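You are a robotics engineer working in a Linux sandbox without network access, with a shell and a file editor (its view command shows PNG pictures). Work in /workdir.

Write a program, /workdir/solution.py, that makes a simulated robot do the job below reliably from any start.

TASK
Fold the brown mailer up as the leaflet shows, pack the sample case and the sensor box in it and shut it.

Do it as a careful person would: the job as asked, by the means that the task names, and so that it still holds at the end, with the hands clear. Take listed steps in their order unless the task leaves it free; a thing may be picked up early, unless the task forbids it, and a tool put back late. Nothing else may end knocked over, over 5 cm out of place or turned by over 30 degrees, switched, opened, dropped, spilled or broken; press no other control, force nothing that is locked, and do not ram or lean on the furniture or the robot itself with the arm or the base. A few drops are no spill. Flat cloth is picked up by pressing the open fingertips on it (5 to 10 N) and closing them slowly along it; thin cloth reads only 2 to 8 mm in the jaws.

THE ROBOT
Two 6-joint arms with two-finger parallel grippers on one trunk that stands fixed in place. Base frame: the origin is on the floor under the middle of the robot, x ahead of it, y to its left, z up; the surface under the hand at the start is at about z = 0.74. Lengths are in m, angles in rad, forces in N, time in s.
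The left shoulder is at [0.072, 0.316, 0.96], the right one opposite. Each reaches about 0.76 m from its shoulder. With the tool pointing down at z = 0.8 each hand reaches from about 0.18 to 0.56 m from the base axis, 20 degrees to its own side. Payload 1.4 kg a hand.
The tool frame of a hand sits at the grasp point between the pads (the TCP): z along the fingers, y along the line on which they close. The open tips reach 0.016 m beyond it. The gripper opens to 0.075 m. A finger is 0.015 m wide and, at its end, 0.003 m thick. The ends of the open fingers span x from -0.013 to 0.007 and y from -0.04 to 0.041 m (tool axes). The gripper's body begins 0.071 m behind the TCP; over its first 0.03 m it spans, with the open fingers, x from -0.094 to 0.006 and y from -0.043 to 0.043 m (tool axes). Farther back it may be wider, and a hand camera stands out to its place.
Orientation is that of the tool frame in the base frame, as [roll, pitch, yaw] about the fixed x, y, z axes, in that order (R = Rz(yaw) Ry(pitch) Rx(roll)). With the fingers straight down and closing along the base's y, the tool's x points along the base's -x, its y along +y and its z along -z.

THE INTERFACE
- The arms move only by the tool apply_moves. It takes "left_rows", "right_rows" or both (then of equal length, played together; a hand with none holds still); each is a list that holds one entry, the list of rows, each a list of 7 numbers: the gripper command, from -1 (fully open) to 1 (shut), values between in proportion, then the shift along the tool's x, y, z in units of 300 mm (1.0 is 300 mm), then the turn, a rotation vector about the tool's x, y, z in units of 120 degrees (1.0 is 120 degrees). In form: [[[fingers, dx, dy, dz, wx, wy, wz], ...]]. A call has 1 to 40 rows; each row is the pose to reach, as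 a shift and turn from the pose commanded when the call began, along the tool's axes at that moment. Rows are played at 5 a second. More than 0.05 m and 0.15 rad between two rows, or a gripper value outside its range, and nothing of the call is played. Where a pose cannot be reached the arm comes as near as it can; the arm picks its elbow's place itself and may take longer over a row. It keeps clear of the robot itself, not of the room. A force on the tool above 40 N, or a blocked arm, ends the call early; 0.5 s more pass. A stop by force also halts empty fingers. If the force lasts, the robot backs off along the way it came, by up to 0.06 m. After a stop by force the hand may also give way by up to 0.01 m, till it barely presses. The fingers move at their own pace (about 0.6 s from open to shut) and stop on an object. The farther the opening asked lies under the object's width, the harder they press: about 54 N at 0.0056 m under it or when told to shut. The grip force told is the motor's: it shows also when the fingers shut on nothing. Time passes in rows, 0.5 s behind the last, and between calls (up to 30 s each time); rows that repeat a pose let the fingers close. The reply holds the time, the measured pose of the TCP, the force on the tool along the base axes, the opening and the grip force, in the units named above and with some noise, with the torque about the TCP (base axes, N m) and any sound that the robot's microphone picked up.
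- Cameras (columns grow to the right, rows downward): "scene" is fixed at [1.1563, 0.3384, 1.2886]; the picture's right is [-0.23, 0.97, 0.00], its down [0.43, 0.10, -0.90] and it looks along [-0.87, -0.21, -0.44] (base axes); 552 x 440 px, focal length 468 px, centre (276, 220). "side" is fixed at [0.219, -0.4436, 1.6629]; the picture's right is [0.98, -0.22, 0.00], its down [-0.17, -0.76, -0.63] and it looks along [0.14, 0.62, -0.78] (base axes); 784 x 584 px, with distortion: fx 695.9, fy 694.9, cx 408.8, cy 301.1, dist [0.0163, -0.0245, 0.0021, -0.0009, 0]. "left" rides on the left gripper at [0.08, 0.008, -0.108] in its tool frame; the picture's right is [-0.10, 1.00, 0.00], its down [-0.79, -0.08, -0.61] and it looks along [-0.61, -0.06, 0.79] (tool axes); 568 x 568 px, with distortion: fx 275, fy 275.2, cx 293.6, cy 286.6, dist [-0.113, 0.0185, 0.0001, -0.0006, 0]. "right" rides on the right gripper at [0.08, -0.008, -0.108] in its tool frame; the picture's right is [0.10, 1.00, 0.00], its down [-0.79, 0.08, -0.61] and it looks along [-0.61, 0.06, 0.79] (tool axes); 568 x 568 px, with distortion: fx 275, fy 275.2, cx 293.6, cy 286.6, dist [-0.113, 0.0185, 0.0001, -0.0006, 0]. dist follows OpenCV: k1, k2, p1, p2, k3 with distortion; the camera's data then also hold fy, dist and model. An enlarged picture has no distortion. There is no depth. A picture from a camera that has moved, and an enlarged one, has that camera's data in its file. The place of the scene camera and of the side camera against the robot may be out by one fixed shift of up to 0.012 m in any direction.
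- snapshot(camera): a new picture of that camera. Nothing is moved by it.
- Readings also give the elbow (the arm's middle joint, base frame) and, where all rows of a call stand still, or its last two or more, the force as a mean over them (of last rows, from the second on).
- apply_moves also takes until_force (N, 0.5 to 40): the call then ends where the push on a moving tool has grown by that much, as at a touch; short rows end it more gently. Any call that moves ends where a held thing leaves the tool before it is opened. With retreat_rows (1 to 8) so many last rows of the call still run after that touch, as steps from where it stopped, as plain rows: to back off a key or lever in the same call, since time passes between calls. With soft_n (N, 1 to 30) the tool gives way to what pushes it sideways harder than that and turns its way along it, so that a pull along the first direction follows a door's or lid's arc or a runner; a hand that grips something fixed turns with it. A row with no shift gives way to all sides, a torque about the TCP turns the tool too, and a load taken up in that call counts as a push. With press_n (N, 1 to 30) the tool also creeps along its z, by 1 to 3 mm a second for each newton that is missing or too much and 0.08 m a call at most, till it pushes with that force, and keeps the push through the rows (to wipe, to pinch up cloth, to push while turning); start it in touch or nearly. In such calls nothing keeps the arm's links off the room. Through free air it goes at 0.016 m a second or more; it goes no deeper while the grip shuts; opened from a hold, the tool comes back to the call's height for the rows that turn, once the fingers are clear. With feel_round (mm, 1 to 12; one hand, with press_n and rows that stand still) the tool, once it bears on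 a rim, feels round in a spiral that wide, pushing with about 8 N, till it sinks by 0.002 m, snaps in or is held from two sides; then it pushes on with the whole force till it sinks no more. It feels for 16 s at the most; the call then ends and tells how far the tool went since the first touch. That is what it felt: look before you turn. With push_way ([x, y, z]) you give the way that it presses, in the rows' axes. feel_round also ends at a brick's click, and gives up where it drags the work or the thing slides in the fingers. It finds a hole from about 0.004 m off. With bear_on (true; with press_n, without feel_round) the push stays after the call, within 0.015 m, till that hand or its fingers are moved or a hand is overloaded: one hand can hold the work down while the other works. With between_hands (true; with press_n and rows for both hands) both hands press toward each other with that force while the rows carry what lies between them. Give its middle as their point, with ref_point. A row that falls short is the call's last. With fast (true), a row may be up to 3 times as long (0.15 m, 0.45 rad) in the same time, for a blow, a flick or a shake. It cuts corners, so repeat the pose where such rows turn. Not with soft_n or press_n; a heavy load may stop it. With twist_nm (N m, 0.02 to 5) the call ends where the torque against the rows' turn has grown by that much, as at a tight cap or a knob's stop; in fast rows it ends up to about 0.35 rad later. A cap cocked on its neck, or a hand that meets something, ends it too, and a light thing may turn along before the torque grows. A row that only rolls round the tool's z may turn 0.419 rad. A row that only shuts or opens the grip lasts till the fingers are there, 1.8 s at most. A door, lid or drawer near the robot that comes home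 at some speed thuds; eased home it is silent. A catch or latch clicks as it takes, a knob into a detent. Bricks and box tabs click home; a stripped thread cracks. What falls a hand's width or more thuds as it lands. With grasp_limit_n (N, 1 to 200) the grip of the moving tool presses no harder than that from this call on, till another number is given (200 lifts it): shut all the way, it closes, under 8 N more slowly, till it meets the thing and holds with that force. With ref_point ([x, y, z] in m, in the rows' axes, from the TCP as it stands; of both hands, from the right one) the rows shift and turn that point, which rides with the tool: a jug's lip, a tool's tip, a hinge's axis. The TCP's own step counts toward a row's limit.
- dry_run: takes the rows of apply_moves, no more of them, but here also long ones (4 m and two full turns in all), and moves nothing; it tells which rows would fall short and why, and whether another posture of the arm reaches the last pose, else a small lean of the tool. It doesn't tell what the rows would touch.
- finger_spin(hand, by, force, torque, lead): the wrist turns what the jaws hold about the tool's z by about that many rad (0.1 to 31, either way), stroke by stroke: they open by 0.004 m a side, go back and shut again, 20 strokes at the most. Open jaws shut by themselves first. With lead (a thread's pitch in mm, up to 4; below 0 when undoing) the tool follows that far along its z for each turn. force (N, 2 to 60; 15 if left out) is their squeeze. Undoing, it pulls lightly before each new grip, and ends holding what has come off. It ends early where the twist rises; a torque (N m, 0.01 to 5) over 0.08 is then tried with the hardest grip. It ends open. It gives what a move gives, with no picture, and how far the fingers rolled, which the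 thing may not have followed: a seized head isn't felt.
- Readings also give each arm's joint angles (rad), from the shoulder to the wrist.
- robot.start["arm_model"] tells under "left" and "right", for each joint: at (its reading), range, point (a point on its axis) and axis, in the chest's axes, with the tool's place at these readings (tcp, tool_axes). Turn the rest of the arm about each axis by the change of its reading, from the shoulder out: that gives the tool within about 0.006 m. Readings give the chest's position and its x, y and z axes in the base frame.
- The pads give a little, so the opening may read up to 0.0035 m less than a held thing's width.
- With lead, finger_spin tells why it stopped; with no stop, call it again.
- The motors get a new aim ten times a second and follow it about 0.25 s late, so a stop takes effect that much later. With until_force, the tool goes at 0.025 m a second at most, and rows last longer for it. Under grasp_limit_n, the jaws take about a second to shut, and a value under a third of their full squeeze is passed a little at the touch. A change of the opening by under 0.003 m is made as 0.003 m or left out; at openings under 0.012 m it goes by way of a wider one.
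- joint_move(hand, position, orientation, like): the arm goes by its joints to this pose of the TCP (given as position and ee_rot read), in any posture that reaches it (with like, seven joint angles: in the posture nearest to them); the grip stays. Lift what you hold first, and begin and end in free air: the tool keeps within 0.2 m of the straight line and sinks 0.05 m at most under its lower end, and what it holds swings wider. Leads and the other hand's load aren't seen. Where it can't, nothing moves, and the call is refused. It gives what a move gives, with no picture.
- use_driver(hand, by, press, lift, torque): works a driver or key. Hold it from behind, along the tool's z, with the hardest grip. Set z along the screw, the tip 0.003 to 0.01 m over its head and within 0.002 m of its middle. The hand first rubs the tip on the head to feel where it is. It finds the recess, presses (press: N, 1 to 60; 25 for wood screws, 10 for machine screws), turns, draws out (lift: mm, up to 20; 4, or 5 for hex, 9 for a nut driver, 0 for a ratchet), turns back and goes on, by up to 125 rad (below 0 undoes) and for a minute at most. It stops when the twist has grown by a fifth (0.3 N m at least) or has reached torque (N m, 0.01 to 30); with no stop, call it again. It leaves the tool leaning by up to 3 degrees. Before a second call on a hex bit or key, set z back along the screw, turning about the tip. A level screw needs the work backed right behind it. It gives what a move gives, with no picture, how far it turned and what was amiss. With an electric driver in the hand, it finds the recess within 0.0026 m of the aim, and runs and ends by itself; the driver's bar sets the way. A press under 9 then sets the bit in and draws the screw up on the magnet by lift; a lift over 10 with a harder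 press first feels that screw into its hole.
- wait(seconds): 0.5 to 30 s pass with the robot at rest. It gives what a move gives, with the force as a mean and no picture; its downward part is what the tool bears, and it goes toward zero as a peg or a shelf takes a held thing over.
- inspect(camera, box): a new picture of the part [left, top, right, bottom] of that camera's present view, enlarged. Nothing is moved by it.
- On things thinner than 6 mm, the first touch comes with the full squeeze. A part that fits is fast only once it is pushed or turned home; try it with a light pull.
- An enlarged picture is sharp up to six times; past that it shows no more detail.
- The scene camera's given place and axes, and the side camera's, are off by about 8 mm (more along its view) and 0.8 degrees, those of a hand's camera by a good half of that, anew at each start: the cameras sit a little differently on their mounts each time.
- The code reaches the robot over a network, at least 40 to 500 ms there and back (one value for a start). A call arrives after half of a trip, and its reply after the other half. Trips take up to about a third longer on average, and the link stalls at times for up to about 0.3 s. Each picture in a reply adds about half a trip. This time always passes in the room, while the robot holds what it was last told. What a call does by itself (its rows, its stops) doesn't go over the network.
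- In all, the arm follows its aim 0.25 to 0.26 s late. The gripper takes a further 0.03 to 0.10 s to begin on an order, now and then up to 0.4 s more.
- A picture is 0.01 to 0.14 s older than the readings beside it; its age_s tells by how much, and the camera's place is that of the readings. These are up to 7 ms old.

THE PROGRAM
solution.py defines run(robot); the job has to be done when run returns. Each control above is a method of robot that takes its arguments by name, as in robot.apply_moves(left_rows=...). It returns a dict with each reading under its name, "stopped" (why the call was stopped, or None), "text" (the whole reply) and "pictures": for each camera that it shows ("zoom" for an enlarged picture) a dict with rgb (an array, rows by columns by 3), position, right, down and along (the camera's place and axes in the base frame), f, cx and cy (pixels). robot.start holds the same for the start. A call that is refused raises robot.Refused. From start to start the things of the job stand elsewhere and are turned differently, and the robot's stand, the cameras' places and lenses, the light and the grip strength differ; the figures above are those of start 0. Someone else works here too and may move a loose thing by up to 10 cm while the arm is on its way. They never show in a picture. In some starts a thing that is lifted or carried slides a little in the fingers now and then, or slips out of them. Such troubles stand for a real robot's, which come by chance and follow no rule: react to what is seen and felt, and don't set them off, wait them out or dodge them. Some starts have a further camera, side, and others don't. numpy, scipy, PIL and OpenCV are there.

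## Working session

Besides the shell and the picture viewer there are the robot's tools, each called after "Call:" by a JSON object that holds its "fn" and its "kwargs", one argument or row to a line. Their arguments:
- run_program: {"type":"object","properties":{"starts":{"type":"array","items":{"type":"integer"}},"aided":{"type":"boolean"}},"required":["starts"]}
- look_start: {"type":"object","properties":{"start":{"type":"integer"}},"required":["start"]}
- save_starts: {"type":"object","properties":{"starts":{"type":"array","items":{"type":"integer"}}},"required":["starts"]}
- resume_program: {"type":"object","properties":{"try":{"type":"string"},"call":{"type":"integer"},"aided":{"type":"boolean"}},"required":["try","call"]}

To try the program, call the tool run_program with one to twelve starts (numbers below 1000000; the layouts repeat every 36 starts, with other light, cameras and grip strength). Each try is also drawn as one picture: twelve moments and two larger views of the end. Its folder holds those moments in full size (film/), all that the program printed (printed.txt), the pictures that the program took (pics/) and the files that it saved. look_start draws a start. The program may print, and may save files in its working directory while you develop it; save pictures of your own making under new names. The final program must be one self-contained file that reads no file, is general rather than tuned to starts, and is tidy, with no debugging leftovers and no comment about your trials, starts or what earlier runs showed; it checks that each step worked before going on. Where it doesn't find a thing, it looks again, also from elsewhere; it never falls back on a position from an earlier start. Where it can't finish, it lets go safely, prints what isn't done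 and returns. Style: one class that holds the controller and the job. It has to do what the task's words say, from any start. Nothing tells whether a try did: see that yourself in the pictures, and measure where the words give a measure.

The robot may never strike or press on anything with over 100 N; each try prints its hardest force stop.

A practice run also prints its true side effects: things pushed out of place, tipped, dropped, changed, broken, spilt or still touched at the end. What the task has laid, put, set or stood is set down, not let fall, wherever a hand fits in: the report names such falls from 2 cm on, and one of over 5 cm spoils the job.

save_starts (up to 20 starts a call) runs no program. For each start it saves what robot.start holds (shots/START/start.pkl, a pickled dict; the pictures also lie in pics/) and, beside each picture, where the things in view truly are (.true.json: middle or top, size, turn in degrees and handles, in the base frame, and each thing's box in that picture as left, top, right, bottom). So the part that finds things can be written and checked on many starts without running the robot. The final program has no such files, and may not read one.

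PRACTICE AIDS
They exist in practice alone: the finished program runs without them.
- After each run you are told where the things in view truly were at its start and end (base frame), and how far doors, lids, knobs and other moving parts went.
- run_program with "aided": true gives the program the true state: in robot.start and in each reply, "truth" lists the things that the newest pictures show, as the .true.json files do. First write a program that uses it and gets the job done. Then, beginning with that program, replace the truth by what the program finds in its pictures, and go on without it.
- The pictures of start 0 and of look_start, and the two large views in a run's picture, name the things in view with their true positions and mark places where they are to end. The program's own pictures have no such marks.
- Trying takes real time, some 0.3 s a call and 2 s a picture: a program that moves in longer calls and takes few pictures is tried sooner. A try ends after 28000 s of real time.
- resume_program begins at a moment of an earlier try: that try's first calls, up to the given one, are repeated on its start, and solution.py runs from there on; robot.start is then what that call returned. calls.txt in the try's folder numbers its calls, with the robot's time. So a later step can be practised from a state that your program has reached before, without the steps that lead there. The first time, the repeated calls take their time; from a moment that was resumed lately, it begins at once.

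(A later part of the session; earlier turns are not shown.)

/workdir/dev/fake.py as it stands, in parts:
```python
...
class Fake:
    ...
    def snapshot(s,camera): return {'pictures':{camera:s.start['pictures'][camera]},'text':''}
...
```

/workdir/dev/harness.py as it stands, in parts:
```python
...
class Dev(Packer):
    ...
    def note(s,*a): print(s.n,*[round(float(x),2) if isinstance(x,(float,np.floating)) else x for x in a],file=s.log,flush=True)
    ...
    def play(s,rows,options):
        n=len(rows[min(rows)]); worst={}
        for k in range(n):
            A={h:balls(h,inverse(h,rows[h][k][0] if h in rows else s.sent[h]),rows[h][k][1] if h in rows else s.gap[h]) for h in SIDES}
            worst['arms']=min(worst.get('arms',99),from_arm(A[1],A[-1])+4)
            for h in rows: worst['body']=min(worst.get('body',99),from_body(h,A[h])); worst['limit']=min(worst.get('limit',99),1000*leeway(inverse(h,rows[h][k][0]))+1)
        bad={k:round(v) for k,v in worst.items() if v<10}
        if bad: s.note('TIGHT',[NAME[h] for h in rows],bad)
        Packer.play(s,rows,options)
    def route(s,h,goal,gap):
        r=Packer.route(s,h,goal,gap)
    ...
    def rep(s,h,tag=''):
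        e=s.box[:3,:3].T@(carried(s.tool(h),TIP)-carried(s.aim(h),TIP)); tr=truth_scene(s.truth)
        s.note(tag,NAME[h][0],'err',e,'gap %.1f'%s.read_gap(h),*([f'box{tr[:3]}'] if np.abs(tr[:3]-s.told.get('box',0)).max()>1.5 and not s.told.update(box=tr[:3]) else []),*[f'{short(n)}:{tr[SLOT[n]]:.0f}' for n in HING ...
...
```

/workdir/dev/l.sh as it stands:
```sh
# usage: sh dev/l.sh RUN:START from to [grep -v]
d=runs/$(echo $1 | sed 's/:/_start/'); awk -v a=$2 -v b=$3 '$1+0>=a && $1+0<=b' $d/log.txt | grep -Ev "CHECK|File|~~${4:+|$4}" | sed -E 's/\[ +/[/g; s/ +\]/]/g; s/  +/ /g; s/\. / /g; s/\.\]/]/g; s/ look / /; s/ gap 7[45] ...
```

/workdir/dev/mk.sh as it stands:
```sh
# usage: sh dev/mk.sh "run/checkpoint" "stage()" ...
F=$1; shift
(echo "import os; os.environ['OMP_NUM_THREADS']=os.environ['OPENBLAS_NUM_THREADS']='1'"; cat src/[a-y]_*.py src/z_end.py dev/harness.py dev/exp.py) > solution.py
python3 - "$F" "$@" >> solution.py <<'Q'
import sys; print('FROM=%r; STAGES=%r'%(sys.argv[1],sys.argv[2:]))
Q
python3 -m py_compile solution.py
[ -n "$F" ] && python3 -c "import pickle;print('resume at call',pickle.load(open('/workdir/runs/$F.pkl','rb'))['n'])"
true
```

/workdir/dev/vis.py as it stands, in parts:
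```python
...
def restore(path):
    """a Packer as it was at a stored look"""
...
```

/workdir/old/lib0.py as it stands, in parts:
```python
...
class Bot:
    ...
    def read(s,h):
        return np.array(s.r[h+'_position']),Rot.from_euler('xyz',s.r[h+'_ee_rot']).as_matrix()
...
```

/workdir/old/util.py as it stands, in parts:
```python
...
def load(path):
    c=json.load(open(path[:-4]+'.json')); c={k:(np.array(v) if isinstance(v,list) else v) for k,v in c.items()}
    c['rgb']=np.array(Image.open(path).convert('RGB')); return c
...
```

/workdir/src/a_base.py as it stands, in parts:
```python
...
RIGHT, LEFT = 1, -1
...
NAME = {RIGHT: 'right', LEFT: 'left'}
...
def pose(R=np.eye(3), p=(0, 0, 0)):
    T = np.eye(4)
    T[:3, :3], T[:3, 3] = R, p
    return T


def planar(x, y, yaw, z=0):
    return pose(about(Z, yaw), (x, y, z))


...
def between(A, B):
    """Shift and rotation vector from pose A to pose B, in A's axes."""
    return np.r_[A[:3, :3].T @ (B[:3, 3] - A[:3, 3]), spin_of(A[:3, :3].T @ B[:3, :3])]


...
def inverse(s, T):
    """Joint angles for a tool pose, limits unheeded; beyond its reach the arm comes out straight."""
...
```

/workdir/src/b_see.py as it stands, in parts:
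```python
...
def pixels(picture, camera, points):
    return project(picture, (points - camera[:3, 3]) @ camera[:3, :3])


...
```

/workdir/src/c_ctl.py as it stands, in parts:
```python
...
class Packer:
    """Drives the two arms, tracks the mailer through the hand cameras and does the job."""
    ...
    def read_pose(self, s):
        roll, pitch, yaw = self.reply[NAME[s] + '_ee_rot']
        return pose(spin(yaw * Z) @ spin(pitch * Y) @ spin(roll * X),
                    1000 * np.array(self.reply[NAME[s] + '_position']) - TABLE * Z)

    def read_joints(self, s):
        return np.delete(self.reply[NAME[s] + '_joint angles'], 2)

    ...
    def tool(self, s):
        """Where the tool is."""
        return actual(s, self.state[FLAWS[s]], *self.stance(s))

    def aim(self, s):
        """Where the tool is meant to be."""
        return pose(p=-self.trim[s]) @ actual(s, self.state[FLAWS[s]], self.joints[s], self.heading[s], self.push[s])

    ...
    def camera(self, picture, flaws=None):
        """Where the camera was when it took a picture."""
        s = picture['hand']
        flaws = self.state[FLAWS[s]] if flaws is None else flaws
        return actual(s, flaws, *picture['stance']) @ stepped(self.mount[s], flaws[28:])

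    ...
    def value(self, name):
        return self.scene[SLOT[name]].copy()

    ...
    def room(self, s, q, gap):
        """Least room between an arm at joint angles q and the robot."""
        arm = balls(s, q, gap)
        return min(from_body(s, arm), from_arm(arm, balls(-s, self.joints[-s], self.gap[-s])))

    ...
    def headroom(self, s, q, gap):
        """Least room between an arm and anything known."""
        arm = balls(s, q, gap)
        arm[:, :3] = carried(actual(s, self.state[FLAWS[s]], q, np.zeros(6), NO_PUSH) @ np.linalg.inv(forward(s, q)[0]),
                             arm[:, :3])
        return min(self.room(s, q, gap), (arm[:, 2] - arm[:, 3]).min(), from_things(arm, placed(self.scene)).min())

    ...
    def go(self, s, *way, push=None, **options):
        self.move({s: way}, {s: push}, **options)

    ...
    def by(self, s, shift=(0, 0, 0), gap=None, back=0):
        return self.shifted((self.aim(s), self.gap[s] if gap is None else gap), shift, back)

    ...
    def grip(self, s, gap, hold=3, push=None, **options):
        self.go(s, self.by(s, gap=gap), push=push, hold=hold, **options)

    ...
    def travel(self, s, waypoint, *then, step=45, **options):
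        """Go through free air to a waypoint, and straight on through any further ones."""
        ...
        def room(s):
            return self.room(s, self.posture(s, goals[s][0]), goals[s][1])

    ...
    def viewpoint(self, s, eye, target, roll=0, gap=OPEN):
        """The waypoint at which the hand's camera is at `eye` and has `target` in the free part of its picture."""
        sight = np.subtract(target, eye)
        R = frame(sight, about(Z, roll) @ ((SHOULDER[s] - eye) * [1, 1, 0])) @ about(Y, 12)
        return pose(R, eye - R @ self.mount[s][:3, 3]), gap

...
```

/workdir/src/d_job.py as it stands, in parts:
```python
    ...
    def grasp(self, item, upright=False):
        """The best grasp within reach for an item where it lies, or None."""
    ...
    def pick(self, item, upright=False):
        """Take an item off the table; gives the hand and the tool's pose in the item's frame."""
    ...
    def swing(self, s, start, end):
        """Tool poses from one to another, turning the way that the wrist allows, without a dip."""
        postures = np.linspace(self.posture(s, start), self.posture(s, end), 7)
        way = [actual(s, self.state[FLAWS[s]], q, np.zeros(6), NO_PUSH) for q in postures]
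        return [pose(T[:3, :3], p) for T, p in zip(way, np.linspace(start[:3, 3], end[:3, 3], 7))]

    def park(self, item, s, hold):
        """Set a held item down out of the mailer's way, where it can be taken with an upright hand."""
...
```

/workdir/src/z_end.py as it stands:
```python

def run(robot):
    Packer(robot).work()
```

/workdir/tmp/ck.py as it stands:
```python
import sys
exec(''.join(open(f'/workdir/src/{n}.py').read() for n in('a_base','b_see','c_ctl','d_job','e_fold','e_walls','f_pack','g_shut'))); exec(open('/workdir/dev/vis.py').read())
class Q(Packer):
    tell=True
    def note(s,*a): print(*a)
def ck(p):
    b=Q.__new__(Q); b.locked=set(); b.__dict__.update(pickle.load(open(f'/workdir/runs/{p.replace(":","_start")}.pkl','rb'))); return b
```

```bash
cd /workdir; grep -h -B1 "missed the card" runs/113_*/log.txt | grep "pinch r" | sed -E 's/\[ +/[/g; s/  +/ /g' | cut -c1-120; sed -n '190,194p' runs/113_start58/calls.txt | cut -c1-400; python3 - <<'Q'
exec(open('tmp/ck.py').read()); b=ck('113:58/mishap192')
print(b.reply['text'][:900])
T=np.linalg.inv(b.box)@b.tool(1); print(T.round(2))
Q
```

```text
169 pinch r err [1.3 2.3 -2.1] gap 34.0 box[393. 17. -90.] ri:14 li:11
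305 pinch r err [8.7 -6. -6.7] gap 34.0 box[414. 13. -89.] rfe:43 ro:31 rr:10 ri:7 lbe:64 lo:46
332 pinch r err [7.1 -4.6 -4. ] gap 34.0 box[425. 37. -88.] rr:9 ri:6 li:6
371 pinch r err [7.8 -7.5 -4.8] gap 33.7 box[421. 27. -90.] ro:30 rr:11 ri:8 lo:45 li:6
410 pinch r err [8.6 -9.2 -6.5] gap 34.0 box[420. 24. -89.] ro:34 rr:9 lo:44 li:6
192 pinch r err [2.2 -3. -3.4] gap 33.8 box[394. 7. -92.] ro:43 rr:4 ri:12 lo:48 li:10
197 pinch r err [1.9 -2.1 -3. ] gap 33.7 box[399. 11. -92.] ro:40 rr:5 ri:12 lbe:66 lr:4 li:12
224 pinch r err [3. -1.5 -3.2] gap 33.7 box[405. 23. -93.] rr:5 ri:12 lbe:66 lr:4 li:12
227 pinch r err [1.2 -1.9 -2.4] gap 33.9 box[401. 19. -92.] ro:36 rr:6 lo:46 li:10
195 pinch r err [1.6 -2.1 -2.4] gap 33.8 box[393. 16. -92.] ro:40 ri:14
191 pinch r err [3. -3.6 -4.6] gap 33.8 box[392. 20. -92.] ro:37 rr:5 ri:16 li:11
190 450.8 s snapshot
191 453.1 s apply_moves
192 455.1 s apply_moves
193 456.9 s apply_moves
194 458.7 s apply_moves
clock: 455.1
left_position: [0.3848, 0.2975, 0.9813]
left_ee_rot: [-2.676, 0.06, -2.974]
left_force: [-1.1, -0.8, -3.0]
left_mean force: [-0.57, -0.72, -2.75]
left_moment: [0.09, -0.03, 0.03]
left_finger_gap: 0.0751
left_finger_force: 0.1
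left_joint angles: [-0.218, 0.309, 0.0, 1.522, 1.276, 1.103, -0.056]
left_elbow: [0.1578, 0.322, 1.2109]
right_position: [0.2785, -0.131, 0.7861]
right_ee_rot: [2.68, 0.047, 3.047]
right_force: [-0.3, -1.8, 3.8]
right_mean force: [0.03, -1.69, 4.04]
right_moment: [0.06, -0.04, -0.02]
right_finger_gap: 0.0338
right_finger_force: 54.0
right_joint angles: [0.354, 0.298, 0.0, 2.454, 0.136, 1.178, 0.487]
right_elbow: [0.151, -0.2659, 1.2122]
right joints allow a turn about the tool's z of: [1.571, -2.793]
chest position: [-0.0, -0.0, 0.9599]
chest axes: [[1.0, 0.0, 0.0], [0.0, 1.0, 0.0], [0.0, 0.0, 1.0]]
[[  -0.06   -0.9    -0.43  130.79]
 [  -0.99    0.01    0.11 -106.04]
 [  -0.1     0.43   -0.9    46.81]
 [   0.      0.      0.      1.  ]]
```

```bash
cd /workdir; cat > dev/exp.py <<'Q'
def _e(s):
    ims=[s.robot.snapshot(camera='right')['pictures']['right']['rgb'], s.robot.snapshot(camera='left')['pictures']['left']['rgb']]
    s.rep(RIGHT,'now')
    cv2.imwrite('x.png',np.hstack(ims)[...,::-1])
    s.grip(RIGHT,0,hold=5); s.rep(RIGHT,'again')
    s.go(RIGHT,s.by(RIGHT,(-10,0,3)),hold=3); s.rep(RIGHT,'shifted')
    s.grip(RIGHT,45,hold=3); s.grip(RIGHT,0,hold=5); s.rep(RIGHT,'again')
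Dev.e=_e
Q
sh dev/mk.sh "113_start58/mishap192" "e()"; sed -n 1,3p runs/113_start58/calls.txt; head -c 300 runs/113_start58/printed.txt
```

```text
resume at call 192
1 2.0 s apply_moves
2 5.3 s apply_moves
3 8.8 s apply_moves
Trying again to fold the mailer up: the fingers missed the card.
Stopped: cannot find the mailer. Still to do: fold the mailer up, pack the things, shut the lid.
```

Call:
{"fn": "resume_program", "kwargs": {
  "try": "113_start58",
  "call": 192,
  "aided": true
}}

```text
start 58: the program ran to its end; ended at 464 s after 6 calls; force stops 0; side effects: mailer right inner is still touched; picture: runs/114_start58/film.png
truly, at the start (base frame, m): brown mailer middle [0.394, 0.081, 0.741], turned -70.0 degrees; sample case middle [0.61, 0.527, 0.749], turned 6.0 degrees; brown mailer inside top [0.398, 0.083, 0.743], turned -70.0 degrees; sensor box middle [0.624, -0.143, 0.75], turned 23.0 degrees; brown mailer left inner wall middle [0.322, 0.281, 0.741], turned to 0.0 degrees (shut 90.0, open 0.0); brown mailer left wall top middle [0.334, 0.247, 0.741], turned to 0.0 degrees (shut 90.0, open 0.0); brown mailer right inner wall middle [0.466, -0.118, 0.741], turned to 0.0 degrees (shut 90.0, open 0.0); brown mailer left outer wall middle [0.346, 0.214, 0.741], turned to 0.0 degrees (shut 90.0, open 0.0); brown mailer right front ear middle [0.348, -0.079, 0.741], turned to -0.0 degrees (shut 90.0, open 0.0); brown mailer left back ear middle [0.44, 0.241, 0.741], turned to 0.0 degrees (shut 90.0, open 0.0); brown mailer right wall top middle [0.454, -0.085, 0.741], turned to 0.0 degrees (shut 90.0, open 0.0); brown mailer left front ear middle [0.256, 0.175, 0.741], turned to -0.0 degrees (shut 90.0, open 0.0)
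truly, at the end (base frame, m): brown mailer middle [0.395, 0.016, 0.742], turned -92.0 degrees; sample case middle [0.448, 0.462, 0.749], turned -1.0 degrees; brown mailer inside top [0.399, 0.016, 0.743], turned -92.0 degrees; sensor box middle [0.452, -0.384, 0.75], turned 29.0 degrees; brown mailer right front ear middle [0.293, -0.104, 0.765], turned to 51.6 degrees (shut 90.0, open 0.0); brown mailer right wall top middle [0.39, -0.139, 0.792], turned to 2.3 degrees (shut 90.0, open 0.0); brown mailer right outer wall middle [0.391, -0.115, 0.765], turned to 46.6 degrees (shut 90.0, open 0.0); brown mailer right inner wall middle [0.39, -0.158, 0.821], turned to 9.9 degrees (shut 90.0, open 0.0); brown mailer front wall middle [0.296, 0.019, 0.742], turned to 0.1 degrees (shut 90.0, open 0.0); brown mailer left inner wall middle [0.401, 0.187, 0.823], turned to 9.6 degrees (shut 90.0, open 0.0); brown mailer right back ear middle [0.477, -0.104, 0.778], turned to 64.8 degrees (shut 90.0, open 0.0); brown mailer left wall top middle [0.4, 0.17, 0.792], turned to 4.8 degrees (shut 90.0, open 0.0); brown mailer back wall middle [0.492, 0.013, 0.754], turned to 21.7 degrees (shut 90.0, open 0.0); brown mailer left front ear middle [0.301, 0.136, 0.769], turned to 66.1 degrees (shut 90.0, open 0.0); brown mailer left outer wall middle [0.399, 0.146, 0.766], turned to 47.7 degrees (shut 90.0, open 0.0); brown mailer left back ear middle [0.484, 0.13, 0.779], turned to 66.4 degrees (shut 90.0, open 0.0)
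truly, parts that move: brown mailer left inner wall turns from 90 (shut) to 0 (open) degrees: 0 at the start, 0 to 25.1 on the way, 9.6 at the end; brown mailer left wall top turns from 90 (shut) to 0 (open) degrees: 0 at the start, 0 to 17.8 on the way, 4.8 at the end; brown mailer right inner wall turns from 90 (shut) to 0 (open) degrees: 0 at the start, 0 to 30.2 on the way, 9.9 at the end; brown mailer left outer wall turns from 90 (shut) to 0 (open) degrees: 0 at the start, -0.1 to 103.5 on the way, 47.7 at the end; brown mailer right front ear turns from 90 (shut) to 0 (open) degrees: -0 at the start, -0 to 131.5 on the way, 51.6 at the end; brown mailer left back ear turns from 90 (shut) to 0 (open) degrees: 0 at the start, 0 to 130.1 on the way, 66.4 at the end; brown mailer right wall top turns from 90 (shut) to 0 (open) degrees: 0 at the start, 0 to 16.4 on the way, 2.3 at the end; brown mailer left front ear turns from 90 (shut) to 0 (open) degrees: -0 at the start, -0 to 130.9 on the way, 66.1 at the end
```

```bash
cd /workdir; sh dev/l.sh 114:58 0 999; cp runs/114_start58/x.png tmp/a.png
```

```text
192 == e()
194 now r err [2.2 -3 -3.4] gap 33.8 ro:43 rr:4 ri:12 lo:48 li:10
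194 TIGHT ['right'] {'body': 7}
195 again r err [2.2 -3 -3.4] gap 33.8 ro:43 rr:4 ri:12 lo:48 li:10
196 shifted r err [1.3 -2.5 -3] gap 33.8 box[395 16 -92] rr:2 lo:48 li:10
198 again r err [0.6 -2.4 -2.5] gap 33.8 rr:2 lo:48 li:10
```

View /workdir/tmp/a.png

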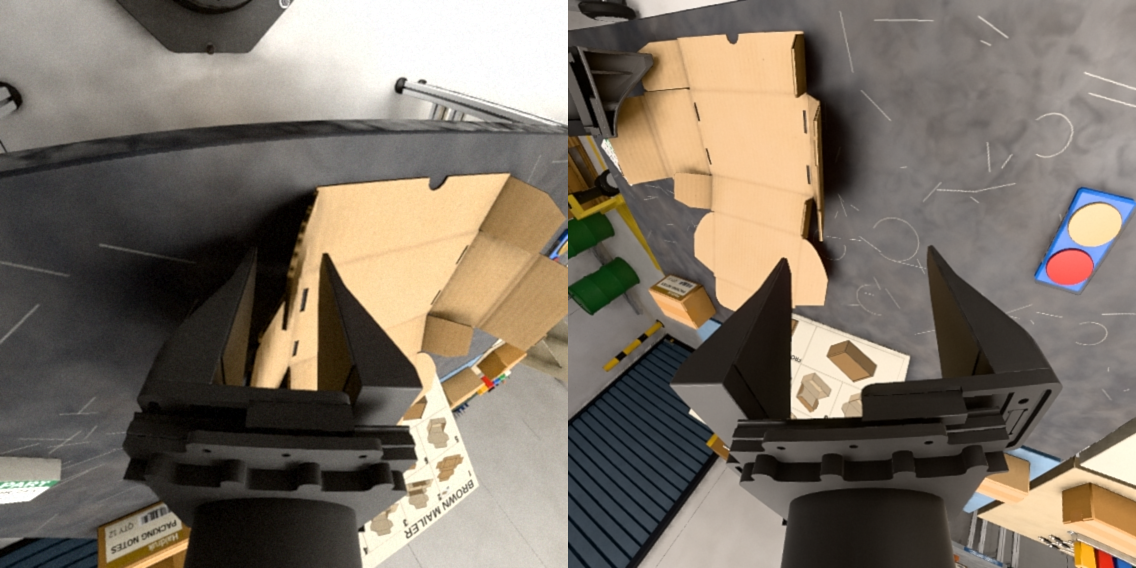

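```bash
cd /workdir; W=150 sh dev/l.sh 113:44 28 42; echo; W=150 sh dev/l.sh 113:53 36 116 | head -50
```

```text
29 tips 1 [0.2 -0.2 -1.1]
29 l 0.88 d[0.9 1.2 0.8] box[555.6 200 96.5] e[20.6 -3 -0.5]
31 tips 2 [0.2 0 -0.7]
31 l 0.96 d[-0.3 1.6 -0.2] box[556.7 201.8 96.7] e[21.7 -1.2 -0.3]
33 tips 2 [1 -0.2 -0.4]
33 l 0.89 d[-1.1 -0.7 1.3] box[556.8 202.5 96.8] e[21.8 -0.5 -0.2]
34 depth 848.0
34 sample case [555.3 484.4 -178.6] 0.71
34 sensor box [715.5 -135.6 38.5] 1.01
34 == clear_away
36 l 0.86 d[-1 -0.1 4.6] box[549.5 198.7 96.7] e[14.5 -4.3 -0.3] sampl[562.3 489.3 -176.5](0.8)e[17.3 -5.7 0.5]
36 TIGHT ['left'] {'limit': -71}
37 TIGHT ['left'] {'limit': -71}
38 grasp l err [3.4 -2.2 -0.9] gap 56.0 box[535 203 97]
38 park [420 555 270]
38 TIGHT ['left'] {'limit': -71}
39 TIGHT ['left'] {'limit': -71}
40 > stopped in row 20 (left hand): the arm was blocked (hand on something outside); the commanded pose is now the measured one
40 MISHAP a hand met something: stopped in row 20 (left hand): the arm was blocked (hand on something outside); the commanded pose is now the measured

36 r 0.20 d[0 0 0] box[386.2 48.7 -79] e[-1.8 3.7 0]
37 sensor box near [592 -23.7 -104.7] 0.3
55 sensor box [659.1 -195.2 -120.6] 0.81
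57 r 0.02 d[0 0 0] box[386.2 48.7 -79] e[-1.8 3.7 0]
58 sensor box near [527.8 -201.4 -74.6] 0.23
59 > stopped in row 1 (right hand): the force on the tool passed its limit at 40 N (the readings are from after the stop); the commanded pose is now t
59 MISHAP a hand met something: stopped in row 1 (right hand): the force on the tool passed its limit at 40 N (the readings are from after the stop); 
79 l 0.96 d[0.6 -18.3 -0.1] box[372.4 44.2 -79.8] e[-15.6 -0.8 -0.8] lw=-3!0(0.9) sampl[516 433.3 133.4](0.7)e[-15 -7.7 -1.6] senso[665.1 -194.1 -119.
79 r 0.93 d[6.5 9 -0.1] box[370.2 44.9 -79.9] e[-17.8 -0.1 -0.9] senso[663.2 -194.4 -119.3](1.0)e[-23.8 -2.4 -1.3]
79 r 0.94 d[-0.8 0.4 -0.2] box[369.7 44.9 -79.9] e[-18.3 -0.1 -0.9] lw=-0(0.9)
79 == clear_away
81 r 0.12 d[0 0 0] box[369.7 44.9 -79.9] e[-18.3 -0.1 -0.9]
82 sensor box near [664.6 -324.6 -214.3] 0.22
100 sensor box [675.2 -189.4 -111] 1.07
102 r 0.00 d[0 0 0] box[369.7 44.9 -79.9] e[-18.3 -0.1 -0.9]
103 sensor box near [781.7 -231.2 -134.1] 0.75
106 r 0.40 d[0 0 0] box[369.7 44.9 -79.9] e[-18.3 -0.1 -0.9]
107 sensor box near [679.2 -190.8 -116.4] 0.78
109 r 0.84 d[-5.3 -23.7 0] box[389.7 41.1 -79.9] e[1.7 -3.9 -0.9] senso[691.7 -186.5 -114.7](1.0)e[-6.3 -3.5 -0.7]
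112 r 0.66 d[3.5 17 0.9] box[373.8 43 -80.2] e[-14.2 -2 -1.2] senso[675.4 -181 -115.5](0.8)e[-22.6 2 -1.5]
114 r 0.46 d[0 0 0] box[373.8 43 -80.2] e[-14.2 -2 -1.2]
115 sensor box near [696.2 -183.2 -113.7] 1.04
115 MISHAP cannot grasp the sensor box ['f', 'clear_away', 'pick']
```

```bash
cd /workdir; python3 - <<'Q'
exec(open('tmp/ck.py').read()); np.set_printoptions(precision=2,suppress=True,linewidth=200)
for p,s in (('113:44/mishap40',-1),('113:53/mishap59',1),('113:59/mishap90',1),('113:59/mishap118',1)):
    b=ck(p); print(p); print(re.sub(r'(?m)^(chest|clock|\w+_(moment|elbow|mean|finger_force)|'+NAME[-s]+r').*\n?','',b.reply['text'])[:900])
    q=b.read_joints(s); print('room',b.room(s,q,50), 'head',b.headroom(s,q,50), 'box',b.value('mailer'))
Q
ls runs/113_start44/film; grep -n "^40 \|^39 " runs/113_start44/calls.txt
```

```text
113:44/mishap40
left_position: [0.4176, 0.5261, 0.7935]
left_ee_rot: [3.122, 0.094, -1.59]
left_force: [-5.6, -3.6, -1.7]
left_finger_gap: 0.056
left_joint angles: [-0.613, 0.803, 0.0, 1.443, 0.855, 1.658, 0.937]
left joints allow a turn about the tool's z of: [3.142, -1.047]
stops so far: 1
stopped in row 20 (left hand): the arm was blocked (hand on something outside); the commanded pose is now the measured one
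room 221.80670248417505 head 38.97708865652389 box [549.54 198.71  96.75]
113:53/mishap59
right_position: [0.6836, -0.2194, 0.8353]
right_ee_rot: [-2.89, 0.707, -1.981]
right_force: [15.5, 1.0, -1.9]
right_finger_gap: 0.0751
right_joint angles: [0.058, 1.182, 0.0, 0.682, 0.677, 1.103, -0.862]
right joints allow a turn about the tool's z of: [0.349, -1.047]
stops so far: 1, the hardest at 40 N
stopped in row 1 (right hand): the force on the tool passed its limit at 40 N (the readings are from after the stop); the commanded pose is now the measured one
room 302.91216136958445 head 35.0635077684385 box [386.15  48.71 -79.  ]
113:59/mishap90
right_position: [0.3599, 0.3017, 0.757]
right_ee_rot: [2.496, -0.277, 2.478]
right_force: [-2.4, -2.7, 2.4]
right_finger_gap: 0.0
right_joint angles: [1.007, 1.356, 0.0, 0.801, 0.305, 1.412, 1.819]
right joints allow a turn about the tool's z of: [0.175, -0.524]
stops so far: 1
stopped in row 7 (right hand): the arm was blocked; the commanded pose is now the measured one
room 93.88392305801352 head -13.140630066656884 box [357.21 315.   154.5 ]
113:59/mishap118
right_position: [0.3064, 0.3174, 0.7584]
right_ee_rot: [2.468, 0.094, 2.958]
right_force: [-2.0, -5.3, 2.0]
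right_finger_gap: 0.0
right_joint angles: [1.101, 1.391, 0.0, 0.649, 0.428, 1.464, 1.288]
right joints allow a turn about the tool's z of: [0.698, -0.349]
stops so far: 2
stopped in row 7 (right hand): the arm was blocked; the commanded pose is now the measured one
room 23.663188351449207 head -14.4554146220984 box [353.83 311.77 154.73]
00_0s.png
01_20s.png
02_35s.png
03_55s.png
04_72s.png
05_94s.png
06_110s.png
07_131s.png
08_178s.png
09_210s.png
10_259s.png
11_310s.png
39:39 103.4 s apply_moves
40:40 108.6 s apply_moves
```

```bash
cd /workdir; python3 - <<'Q'
import cv2,numpy as np
ims=[cv2.imread(f) for f in ('runs/113_start44/film/06_110s.png','runs/113_start53/film/00_0s.png','runs/113_start59/film/00_0s.png')]
print([i.shape for i in ims])
cv2.imwrite('tmp/a.png',np.hstack([cv2.resize(i,(560,int(560*i.shape[0]/i.shape[1]))) for i in ims]))
Q
```

```text
[(400, 640, 3), (400, 640, 3), (400, 640, 3)]
```

View /workdir/tmp/a.png

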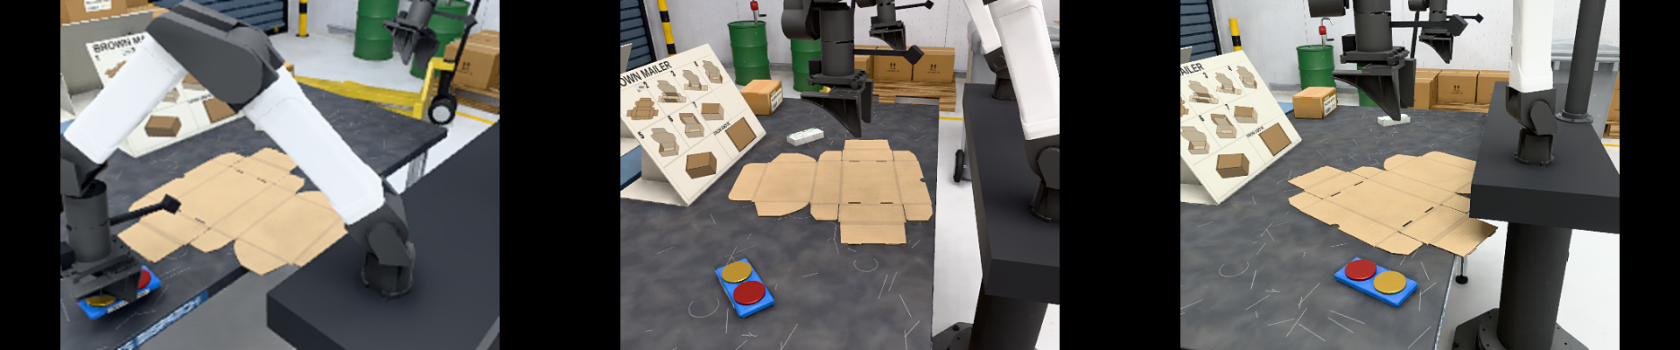

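```bash
cd /workdir; python3 - <<'Q'
exec(open('tmp/ck.py').read()); np.set_printoptions(precision=2,suppress=True,linewidth=200)
b=ck('113:44/mishap40'); s=-1
print('tool',b.tool(s)[:3,3],'read',b.read_pose(s)[:3,3])
import glob
print(sorted(glob.glob('runs/113_start44/pics/*'))[:6])
ims=[cv2.imread(f) for f in (glob.glob('runs/113_start44/pics/000_scene.png')+['runs/113_start44/film/05_94s.png','runs/113_start44/film/07_131s.png'])]
t=np.clip(b.table,0,100)[::-1,::-1]; t=cv2.cvtColor((t*2.5).astype('u1'),cv2.COLOR_GRAY2BGR)
cv2.imwrite('tmp/a.png',np.hstack([cv2.resize(i,(int(330*i.shape[1]/i.shape[0]),330)) for i in ims[:2]+[t]]))
Q
```

```text
tool [429.24 532.17  56.81] read [417.6 526.1  53.5]
['runs/113_start44/pics/000_left.json', 'runs/113_start44/pics/000_left.png', 'runs/113_start44/pics/000_right.json', 'runs/113_start44/pics/000_right.png', 'runs/113_start44/pics/000_scene.json', 'runs/113_start44/pics/000_scene.png']
```

View /workdir/tmp/a.png

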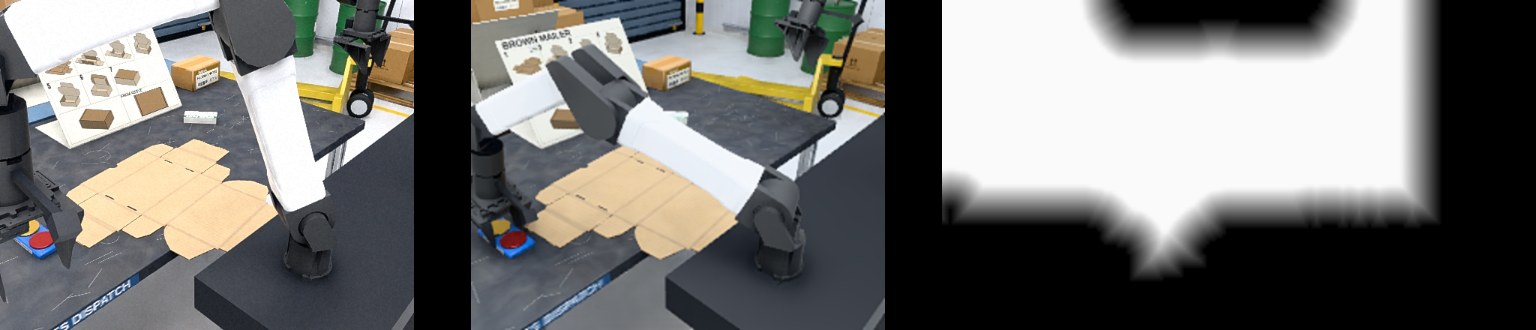

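```bash
cd /workdir; ls runs/113_start44/looks | tr '\n' ' '; python3 - <<'Q'
exec(open('tmp/ck.py').read())
import glob
ims=[]
fs=sorted(glob.glob('runs/113_start44/looks/*.pkl'))
for f in fs:
    n=int(f[-8:-4])
    if n in (19,21,36,18,20):
        b,h,p=restore(f); im=p['rgb'].copy()
        for pt in ([420,555,0],[420,615,0]):
            u=pixels(p,b.camera(p),np.array([pt],float))[0]; cv2.circle(im,tuple(int(x) for x in u),5,(255,0,255),2)
        ims.append(im[...,::-1])
cv2.imwrite('tmp/a.png',np.hstack([cv2.resize(i,(450,450)) for i in ims[:3]]))
Q
```

```text
0004.pkl 0006.pkl 0008.pkl 0010.pkl 0013.pkl 0015.pkl 0017.pkl 0020.pkl 0022.pkl 0024.pkl 0026.pkl 0029.pkl 0031.pkl 0033.pkl 0036.pkl 0044.pkl 0046.pkl 0048.pkl 0050.pkl 0053.pkl 0055.pkl 0057.pkl 0059.pkl 0064.pkl 0066.pkl 0068.pkl 0070.pkl 0073.pkl 0075.pkl 0077.pkl 0079.pkl 0084.pkl 0086.pkl 0088.pkl 0090.pkl 0093.pkl 0095.pkl 0097.pkl 0099.pkl 
```

View /workdir/tmp/a.png

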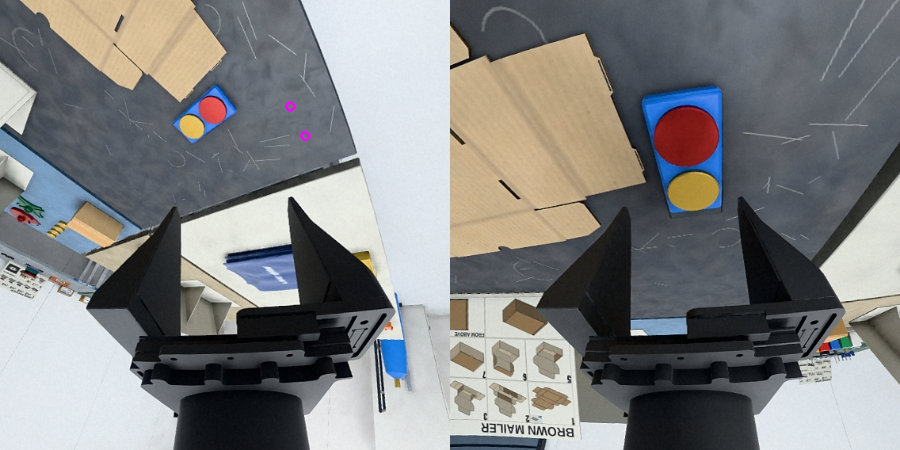

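```bash
cd /workdir; python3 - <<'Q'
exec(open('tmp/ck.py').read()); np.set_printoptions(precision=2,suppress=True,linewidth=200)
b=ck('113:44/survey34'); s=-1
way=b.grasp('sample case',False); print(way[0],way[1])
hold=way[1]
m=ck('113:44/mishap40')
d=pickle.load(open('runs/113_start44/looks/0036.pkl','rb')); b.state=d['after']; b.joints=d['joints']; b.heading=d['heading']
rows=[]
b.play=lambda r,o: rows.append(r[s])
T=planar(*b.value('sample case'))@hold
b.go(s,(T,0)); b.go(s,(pose(p=30*Z)@T,0)); here=T; up=pose(p=30*Z)
G=planar(420,555,270)@hold
b.go(s,*[(P,0) for P in b.swing(s,up@here,up@G)])
for P,_ in rows[-1][::2]+rows[-1][-1:]: print(P[:3,3].round(0),inverse(s,P))
print(len(rows[-1]),m.read_joints(s))
Q
```

```text
-1 [[ 0.98  0.   -0.21  3.33]
 [ 0.   -1.   -0.    0.  ]
 [-0.21  0.   -0.98 20.65]
 [ 0.    0.    0.    1.  ]]
[543. 492.  60.] [-0.37  1.4   0.26  1.35  1.53 -0.28]
[532. 501.  54.] [-0.4   1.31  0.47  1.25  1.56 -0.14]
[516. 507.  54.] [-0.42  1.2   0.69  1.15  1.58  0.  ]
[500. 513.  54.] [-0.45  1.13  0.83  1.08  1.61  0.14]
[484. 519.  54.] [-0.48  1.06  0.96  1.03  1.63  0.28]
[469. 526.  54.] [-0.51  1.    1.06  0.99  1.66  0.41]
[453. 532.  54.] [-0.54  0.95  1.16  0.95  1.69  0.55]
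[438. 539.  53.] [-0.57  0.9   1.26  0.91  1.71  0.68]
[422. 545.  53.] [-0.6   0.85  1.35  0.88  1.74  0.82]
[406. 551.  53.] [-0.64  0.81  1.43  0.85  1.76  0.95]
[406. 551.  53.] [-0.64  0.81  1.43  0.85  1.76  0.95]
20 [-0.61  0.8   1.44  0.85  1.66  0.94]
```

```bash
cd /workdir; python3 - <<'Q'
import cv2,numpy as np,json
print(json.load(open('runs/113_start44/pics/000_scene.json'))['position'])
a=cv2.imread('runs/113_start44/film/06_110s.png')[200:400,60:300]
b=cv2.imread('runs/113_start44/film/05_94s.png')[200:400,60:300]
cv2.imwrite('tmp/a.png',cv2.resize(np.hstack([b,a]),None,fx=2,fy=2,interpolation=cv2.INTER_CUBIC))
Q
sed -n 37,43p runs/113_start44/calls.txt; cat runs/113_start44/printed.txt | cut -c1-200
```

```text
[-0.1604, 0.7495, 1.3149]
37 90.5 s apply_moves
38 94.0 s apply_moves
39 103.4 s apply_moves
40 108.6 s apply_moves
41 109.7 s apply_moves
42 114.2 s apply_moves
43 117.4 s apply_moves
Trying again to clear the things out of the way: a hand met something: stopped in row 20 (left hand): the arm was blocked (hand on something outside); the commanded pose is now the measured one.
Trying again to clear the things out of the way: the sample case is out of reach.
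Trying again to clear the things out of the way: the sample case is out of reach.
Stopped: the sample case is out of reach. Still to do: clear the things out of the way, crease the blank, fold the mailer up, pack the things, shut the lid.
```

View /workdir/tmp/a.png

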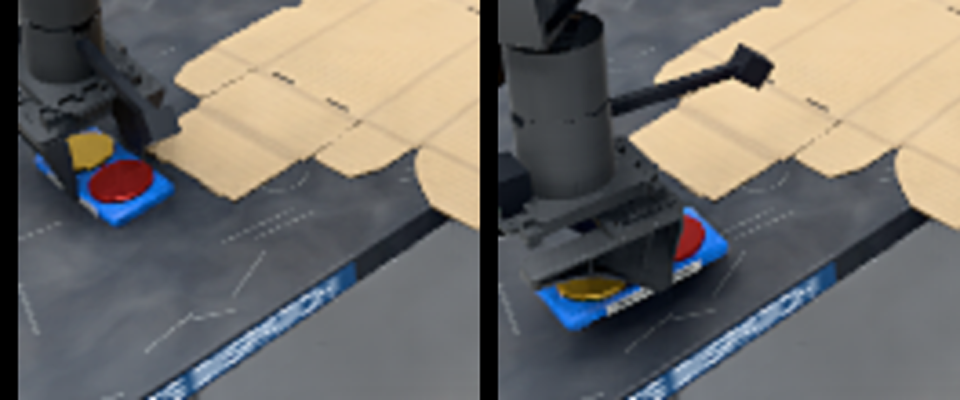

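```bash
cd /workdir; cat > dev/exp.py <<'Q'
def _e(s):
    def r(t): s.rep(LEFT,t); s.note(s.reply['left_position'],s.reply['left_force'],s.reply['left_moment'],s.read_joints(LEFT)*57.3)
    r('now')
    for k in range(3):
        try: s.go(LEFT,(pose(p=12*Y)@s.aim(LEFT),0),hold=3)
        except RuntimeError as e: s.note(str(e)[:80])
        r('y')
    s.travel(RIGHT,s.viewpoint(RIGHT,np.array([330,50,300]),(420,600,50),0))
    ims=[s.robot.snapshot(camera='right')['pictures']['right']['rgb'], s.robot.snapshot(camera='left')['pictures']['left']['rgb']]
    cv2.imwrite('x.png',np.hstack(ims)[...,::-1])
Dev.e=_e
Q
sh dev/mk.sh "113_start44/mishap40" "e()"
```

```text
resume at call 40
```

Call:
{"fn": "resume_program", "kwargs": {
  "try": "113_start44",
  "call": 40,
  "aided": true
}}

```text
start 44: the program ran to its end; ended at 117 s after 6 calls; force stops 0; side effects: mailer samples is still touched; picture: runs/115_start44/film.png
truly, at the start (base frame, m): brown mailer middle [0.535, 0.203, 0.741], turned 97.0 degrees; sample case middle [0.545, 0.495, 0.749], turned -177.0 degrees; brown mailer inside top [0.531, 0.202, 0.743], turned 97.0 degrees; sensor box middle [0.704, -0.14, 0.75], turned 39.0 degrees; brown mailer right lid wing middle [0.324, 0.299, 0.741], turned to 0.0 degrees (shut 90.0, open 0.0); brown mailer right inner wall middle [0.509, 0.413, 0.741], turned to 0.0 degrees (shut 90.0, open 0.0); brown mailer right back ear middle [0.421, 0.325, 0.741], turned to 0.0 degrees (shut 90.0, open 0.0); brown mailer right wall top middle [0.513, 0.378, 0.741], turned to 0.0 degrees (shut 90.0, open 0.0)
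truly, at the end (base frame, m): brown mailer middle [0.535, 0.203, 0.741], turned 97.0 degrees; sample case middle [0.422, 0.579, 0.791], turned -91.0 degrees; brown mailer inside top [0.531, 0.202, 0.743], turned 97.0 degrees; sensor box middle [0.704, -0.14, 0.75], turned 39.0 degrees; brown mailer right inner wall middle [0.509, 0.413, 0.741], turned to 0.0 degrees (shut 90.0, open 0.0); brown mailer right wall top middle [0.513, 0.378, 0.741], turned to 0.0 degrees (shut 90.0, open 0.0); brown mailer right back ear middle [0.421, 0.325, 0.741], turned to 0.0 degrees (shut 90.0, open 0.0); brown mailer right outer wall middle [0.518, 0.343, 0.741], turned to 0.0 degrees (shut 90.0, open 0.0); brown mailer lid middle [0.34, 0.179, 0.741], turned to -0.0 degrees (shut 90.0, open 0.0); brown mailer back wall middle [0.436, 0.191, 0.741], turned to -0.0 degrees (shut 90.0, open 0.0); brown mailer right lid wing middle [0.324, 0.299, 0.741], turned to 0.0 degrees (shut 90.0, open 0.0); brown mailer right front ear middle [0.616, 0.348, 0.741], turned to -0.0 degrees (shut 90.0, open 0.0); brown mailer left lid wing middle [0.353, 0.058, 0.741], turned to 0.0 degrees (shut 90.0, open 0.0); brown mailer tuck flap middle [0.247, 0.168, 0.741], turned to -0.0 degrees (shut 90.0, open 0.0); brown mailer left back ear middle [0.454, 0.057, 0.741], turned to 0.0 degrees (shut 90.0, open 0.0); brown mailer left outer wall middle [0.552, 0.063, 0.741], turned to 0.0 degrees (shut 90.0, open 0.0)
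truly, parts that move: brown mailer right lid wing turns from 90 (shut) to 0 (open) degrees: 0 at the start, 0 to 0 on the way, 0 at the end; brown mailer right inner wall turns from 90 (shut) to 0 (open) degrees: 0 at the start, 0 to 0 on the way, 0 at the end; brown mailer right back ear turns from 90 (shut) to 0 (open) degrees: 0 at the start, 0 to 0 on the way, 0 at the end; brown mailer right wall top turns from 90 (shut) to 0 (open) degrees: 0 at the start, 0 to 0 on the way, 0 at the end; brown mailer left inner wall turns from 90 (shut) to 0 (open) degrees: 0 at the start, 0 to 0 on the way, 0 at the end; brown mailer left lid wing turns from 90 (shut) to 0 (open) degrees: 0 at the start, 0 to 0 on the way, 0 at the end; brown mailer left back ear turns from 90 (shut) to 0 (open) degrees: 0 at the start, 0 to 0 on the way, 0 at the end; brown mailer left wall top turns from 90 (shut) to 0 (open) degrees: 0 at the start, 0 to 0 on the way, 0 at the end
```

```bash
cd /workdir; W=170 sh dev/l.sh 115:44 0 999; cp runs/115_start44/x.png tmp/a.png
```

```text
40 == e()
40 now l err [1.6 1 -0.2] gap 56.0
40 [0.4176, 0.5261, 0.7935] [-5.6, -3.6, -1.7] [0.1, 0.07, -0.01] [-35.1 46 82.7 49 95 53.7]
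41 y l err [-4.4 -4.6 0.2] gap 56.0
41 [0.4225, 0.5351, 0.7935] [-7.8, -6.3, -0.1] [0.09, -0.02, 0.08] [-36.1 47.7 79.6 49.9 93.6 52]
42 y l err [-2.7 -7.2 3.5] gap 56.0
42 [0.4246, 0.5479, 0.7963] [-7.7, -6.7, 0.0] [0.1, -0.01, 0.09] [-37.4 49.2 76.1 51.4 93.3 51.1]
43 y l err [-1.2 -7.9 2.7] gap 56.0
43 [0.4256, 0.5618, 0.7961] [-8.1, -7.1, -0.6] [0.09, 0.02, 0.06] [-38.7 51.5 72.1 53.3 93.1 49.7]
```

View /workdir/tmp/a.png

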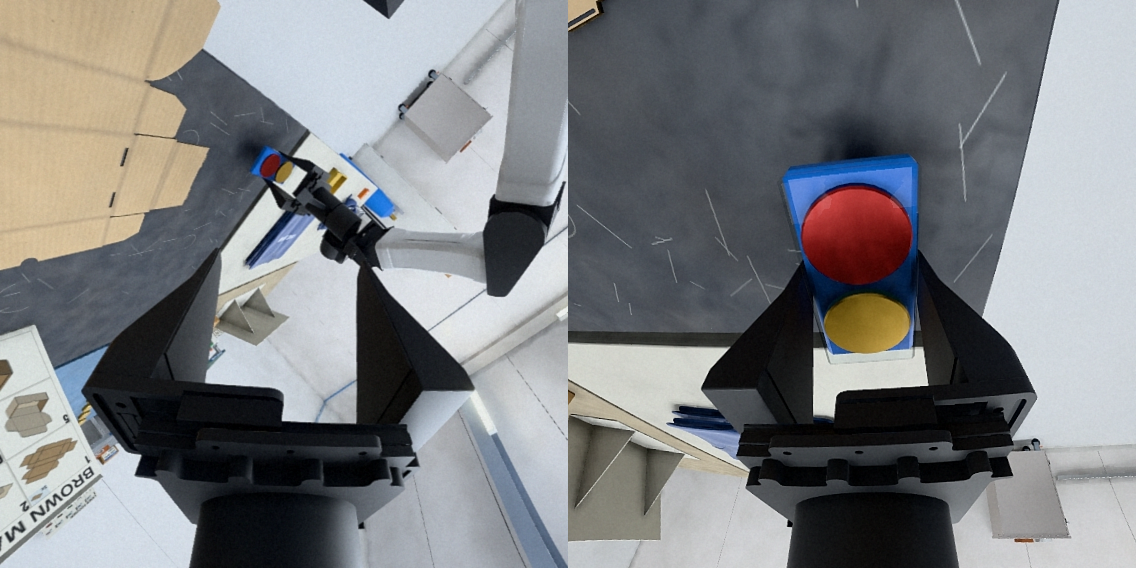

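```bash
cd /workdir; python3 - <<'Q'
p='dev/harness.py'; t=open(p).read()
t=t.replace("        Packer.play(s,rows,options)\n","""        try: Packer.play(s,rows,options)
        except RuntimeError:
            for h in rows: s.note('STOP of',n,NAME[h][0],'last',np.degrees(inverse(h,rows[h][-1][0])),'read',np.degrees(s.read_joints(h)),'off',between(s.read_pose(h),rows[h][-1][0])[:3])
            raise
""")
open(p,'w').write(t)
Q
cat > dev/exp.py <<'Q'
def _e(s):
    h,hold=s.pick('sample case'); s.note(hold[:3].round(2).tolist()); s.park('sample case',h,hold)
Dev.e=_e
Q
sh dev/mk.sh "113_start44/survey34" "e()"
```

```text
resume at call 34
```

Call:
{"fn": "resume_program", "kwargs": {
  "try": "113_start44",
  "call": 34,
  "aided": true
}}

```text
start 44: the program ran to its end; ended at 106 s after 6 calls; force stops 0; side effects: mailer samples is still touched; picture: runs/116_start44/film.png
truly, at the start (base frame, m): brown mailer middle [0.535, 0.203, 0.741], turned 97.0 degrees; sample case middle [0.545, 0.495, 0.749], turned -177.0 degrees; brown mailer inside top [0.531, 0.202, 0.743], turned 97.0 degrees; sensor box middle [0.704, -0.14, 0.75], turned 39.0 degrees; brown mailer right lid wing middle [0.324, 0.299, 0.741], turned to 0.0 degrees (shut 90.0, open 0.0); brown mailer right inner wall middle [0.509, 0.413, 0.741], turned to 0.0 degrees (shut 90.0, open 0.0); brown mailer right back ear middle [0.421, 0.325, 0.741], turned to 0.0 degrees (shut 90.0, open 0.0); brown mailer right wall top middle [0.513, 0.378, 0.741], turned to 0.0 degrees (shut 90.0, open 0.0)
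truly, at the end (base frame, m): brown mailer middle [0.535, 0.203, 0.742], turned 97.0 degrees; sample case middle [0.363, 0.515, 0.756], turned -91.0 degrees; brown mailer inside top [0.531, 0.203, 0.743], turned 97.0 degrees; sensor box middle [0.704, -0.14, 0.75], turned 39.0 degrees; brown mailer right inner wall middle [0.509, 0.414, 0.742], turned to -0.0 degrees (shut 90.0, open 0.0); brown mailer right back ear middle [0.421, 0.325, 0.742], turned to 0.0 degrees (shut 90.0, open 0.0); brown mailer right wall top middle [0.513, 0.379, 0.742], turned to -0.0 degrees (shut 90.0, open 0.0); brown mailer right lid wing middle [0.324, 0.3, 0.742], turned to 0.0 degrees (shut 90.0, open 0.0); brown mailer right outer wall middle [0.518, 0.343, 0.742], turned to 0.0 degrees (shut 90.0, open 0.0); brown mailer right front ear middle [0.615, 0.349, 0.742], turned to 0.0 degrees (shut 90.0, open 0.0); brown mailer back wall middle [0.436, 0.191, 0.742], turned to -0.0 degrees (shut 90.0, open 0.0); brown mailer lid middle [0.34, 0.179, 0.742], turned to 0.0 degrees (shut 90.0, open 0.0); brown mailer tuck flap middle [0.247, 0.168, 0.742], turned to -0.0 degrees (shut 90.0, open 0.0); brown mailer front wall middle [0.633, 0.215, 0.742], turned to 0.0 degrees (shut 90.0, open 0.0); brown mailer left inner wall middle [0.561, -0.007, 0.742], turned to 0.0 degrees (shut 90.0, open 0.0); brown mailer left lid wing middle [0.353, 0.059, 0.742], turned to 0.0 degrees (shut 90.0, open 0.0)
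truly, parts that move: brown mailer right lid wing turns from 90 (shut) to 0 (open) degrees: 0 at the start, 0 to 0 on the way, 0 at the end; brown mailer right inner wall turns from 90 (shut) to 0 (open) degrees: 0 at the start, 0 to 0 on the way, -0 at the end; brown mailer right back ear turns from 90 (shut) to 0 (open) degrees: 0 at the start, 0 to 0 on the way, 0 at the end; brown mailer right wall top turns from 90 (shut) to 0 (open) degrees: 0 at the start, 0 to 0 on the way, -0 at the end; brown mailer left inner wall turns from 90 (shut) to 0 (open) degrees: 0 at the start, 0 to 0 on the way, 0 at the end; brown mailer left lid wing turns from 90 (shut) to 0 (open) degrees: 0 at the start, 0 to 0 on the way, 0 at the end; brown mailer left back ear turns from 90 (shut) to 0 (open) degrees: 0 at the start, 0 to 0 on the way, 0 at the end; brown mailer left wall top turns from 90 (shut) to 0 (open) degrees: 0 at the start, 0 to 0 on the way, 0 at the end
         ~~~~~~~~~~~^^^^^^^^^^^^^^^^
  File "solution.py", line 832, in play
    raise RuntimeError('a hand met something: ' + str(stopped))
RuntimeError: a hand met something: stopped in row 20 (left hand): the arm was blocked (hand on something outside); the commanded pose is now the measured one
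```

```bash
cd /workdir; W=170 sh dev/l.sh 116:44 0 999; sed -n 35,44p runs/116_start44/calls.txt | tr '\n' ';'
```

```text
34 == e()
36 l 0.88 d[0.2 -5 8.7] box[549.2 198.2 96.8] e[14.2 -4.8 -0.2] sampl[561.7 488 -176.1](0.7)e[16.7 -7 0.9]
36 TIGHT ['left'] {'limit': -71}
37 TIGHT ['left'] {'limit': -2}
38 grasp l err [4.4 -9.4 5.9] gap 56.0 box[535 203 97]
38 [[0.98, 0.0, -0.21, 3.33], [0.0, -1.0, -0.0, 0.0], [-0.21, 0.0, -0.98, 20.65]]
38 park [420 555 270]
38 TIGHT ['left'] {'limit': -71}
39 TIGHT ['left'] {'limit': -71}
40 > stopped in row 20 (left hand): the arm was blocked (hand on something outside); the commanded pose is now the measured one
40 STOP of 20 l last [-36.5 46.5 82.4 48.6 101 54.4] read [-35.2 45.9 83.2 48.5 94.7 53.8] off [-23.9 13.8 5.3]
40 "solution.py", line 1309, in park
 self.carry(s, item, *self.swing(s, up @ here, up @ T))
 self.go(s, *[(T, 0) for T in way], **options)
 self.move({s: way}, {s: push}, **options)
 self.play(rows, options)
 try: Packer.play(s,rows,options)
 raise RuntimeError('a hand met something: ' + str(stopped))
RuntimeError: a hand met something: stopped in row 20 (left hand): the arm was blocked (hand on something outside); the commanded pose is now the measured one

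35 87.0 s apply_moves;36 87.1 s snapshot;37 90.5 s apply_moves;38 92.5 s apply_moves;39 101.3 s apply_moves;40 106.4 s apply_moves;
```

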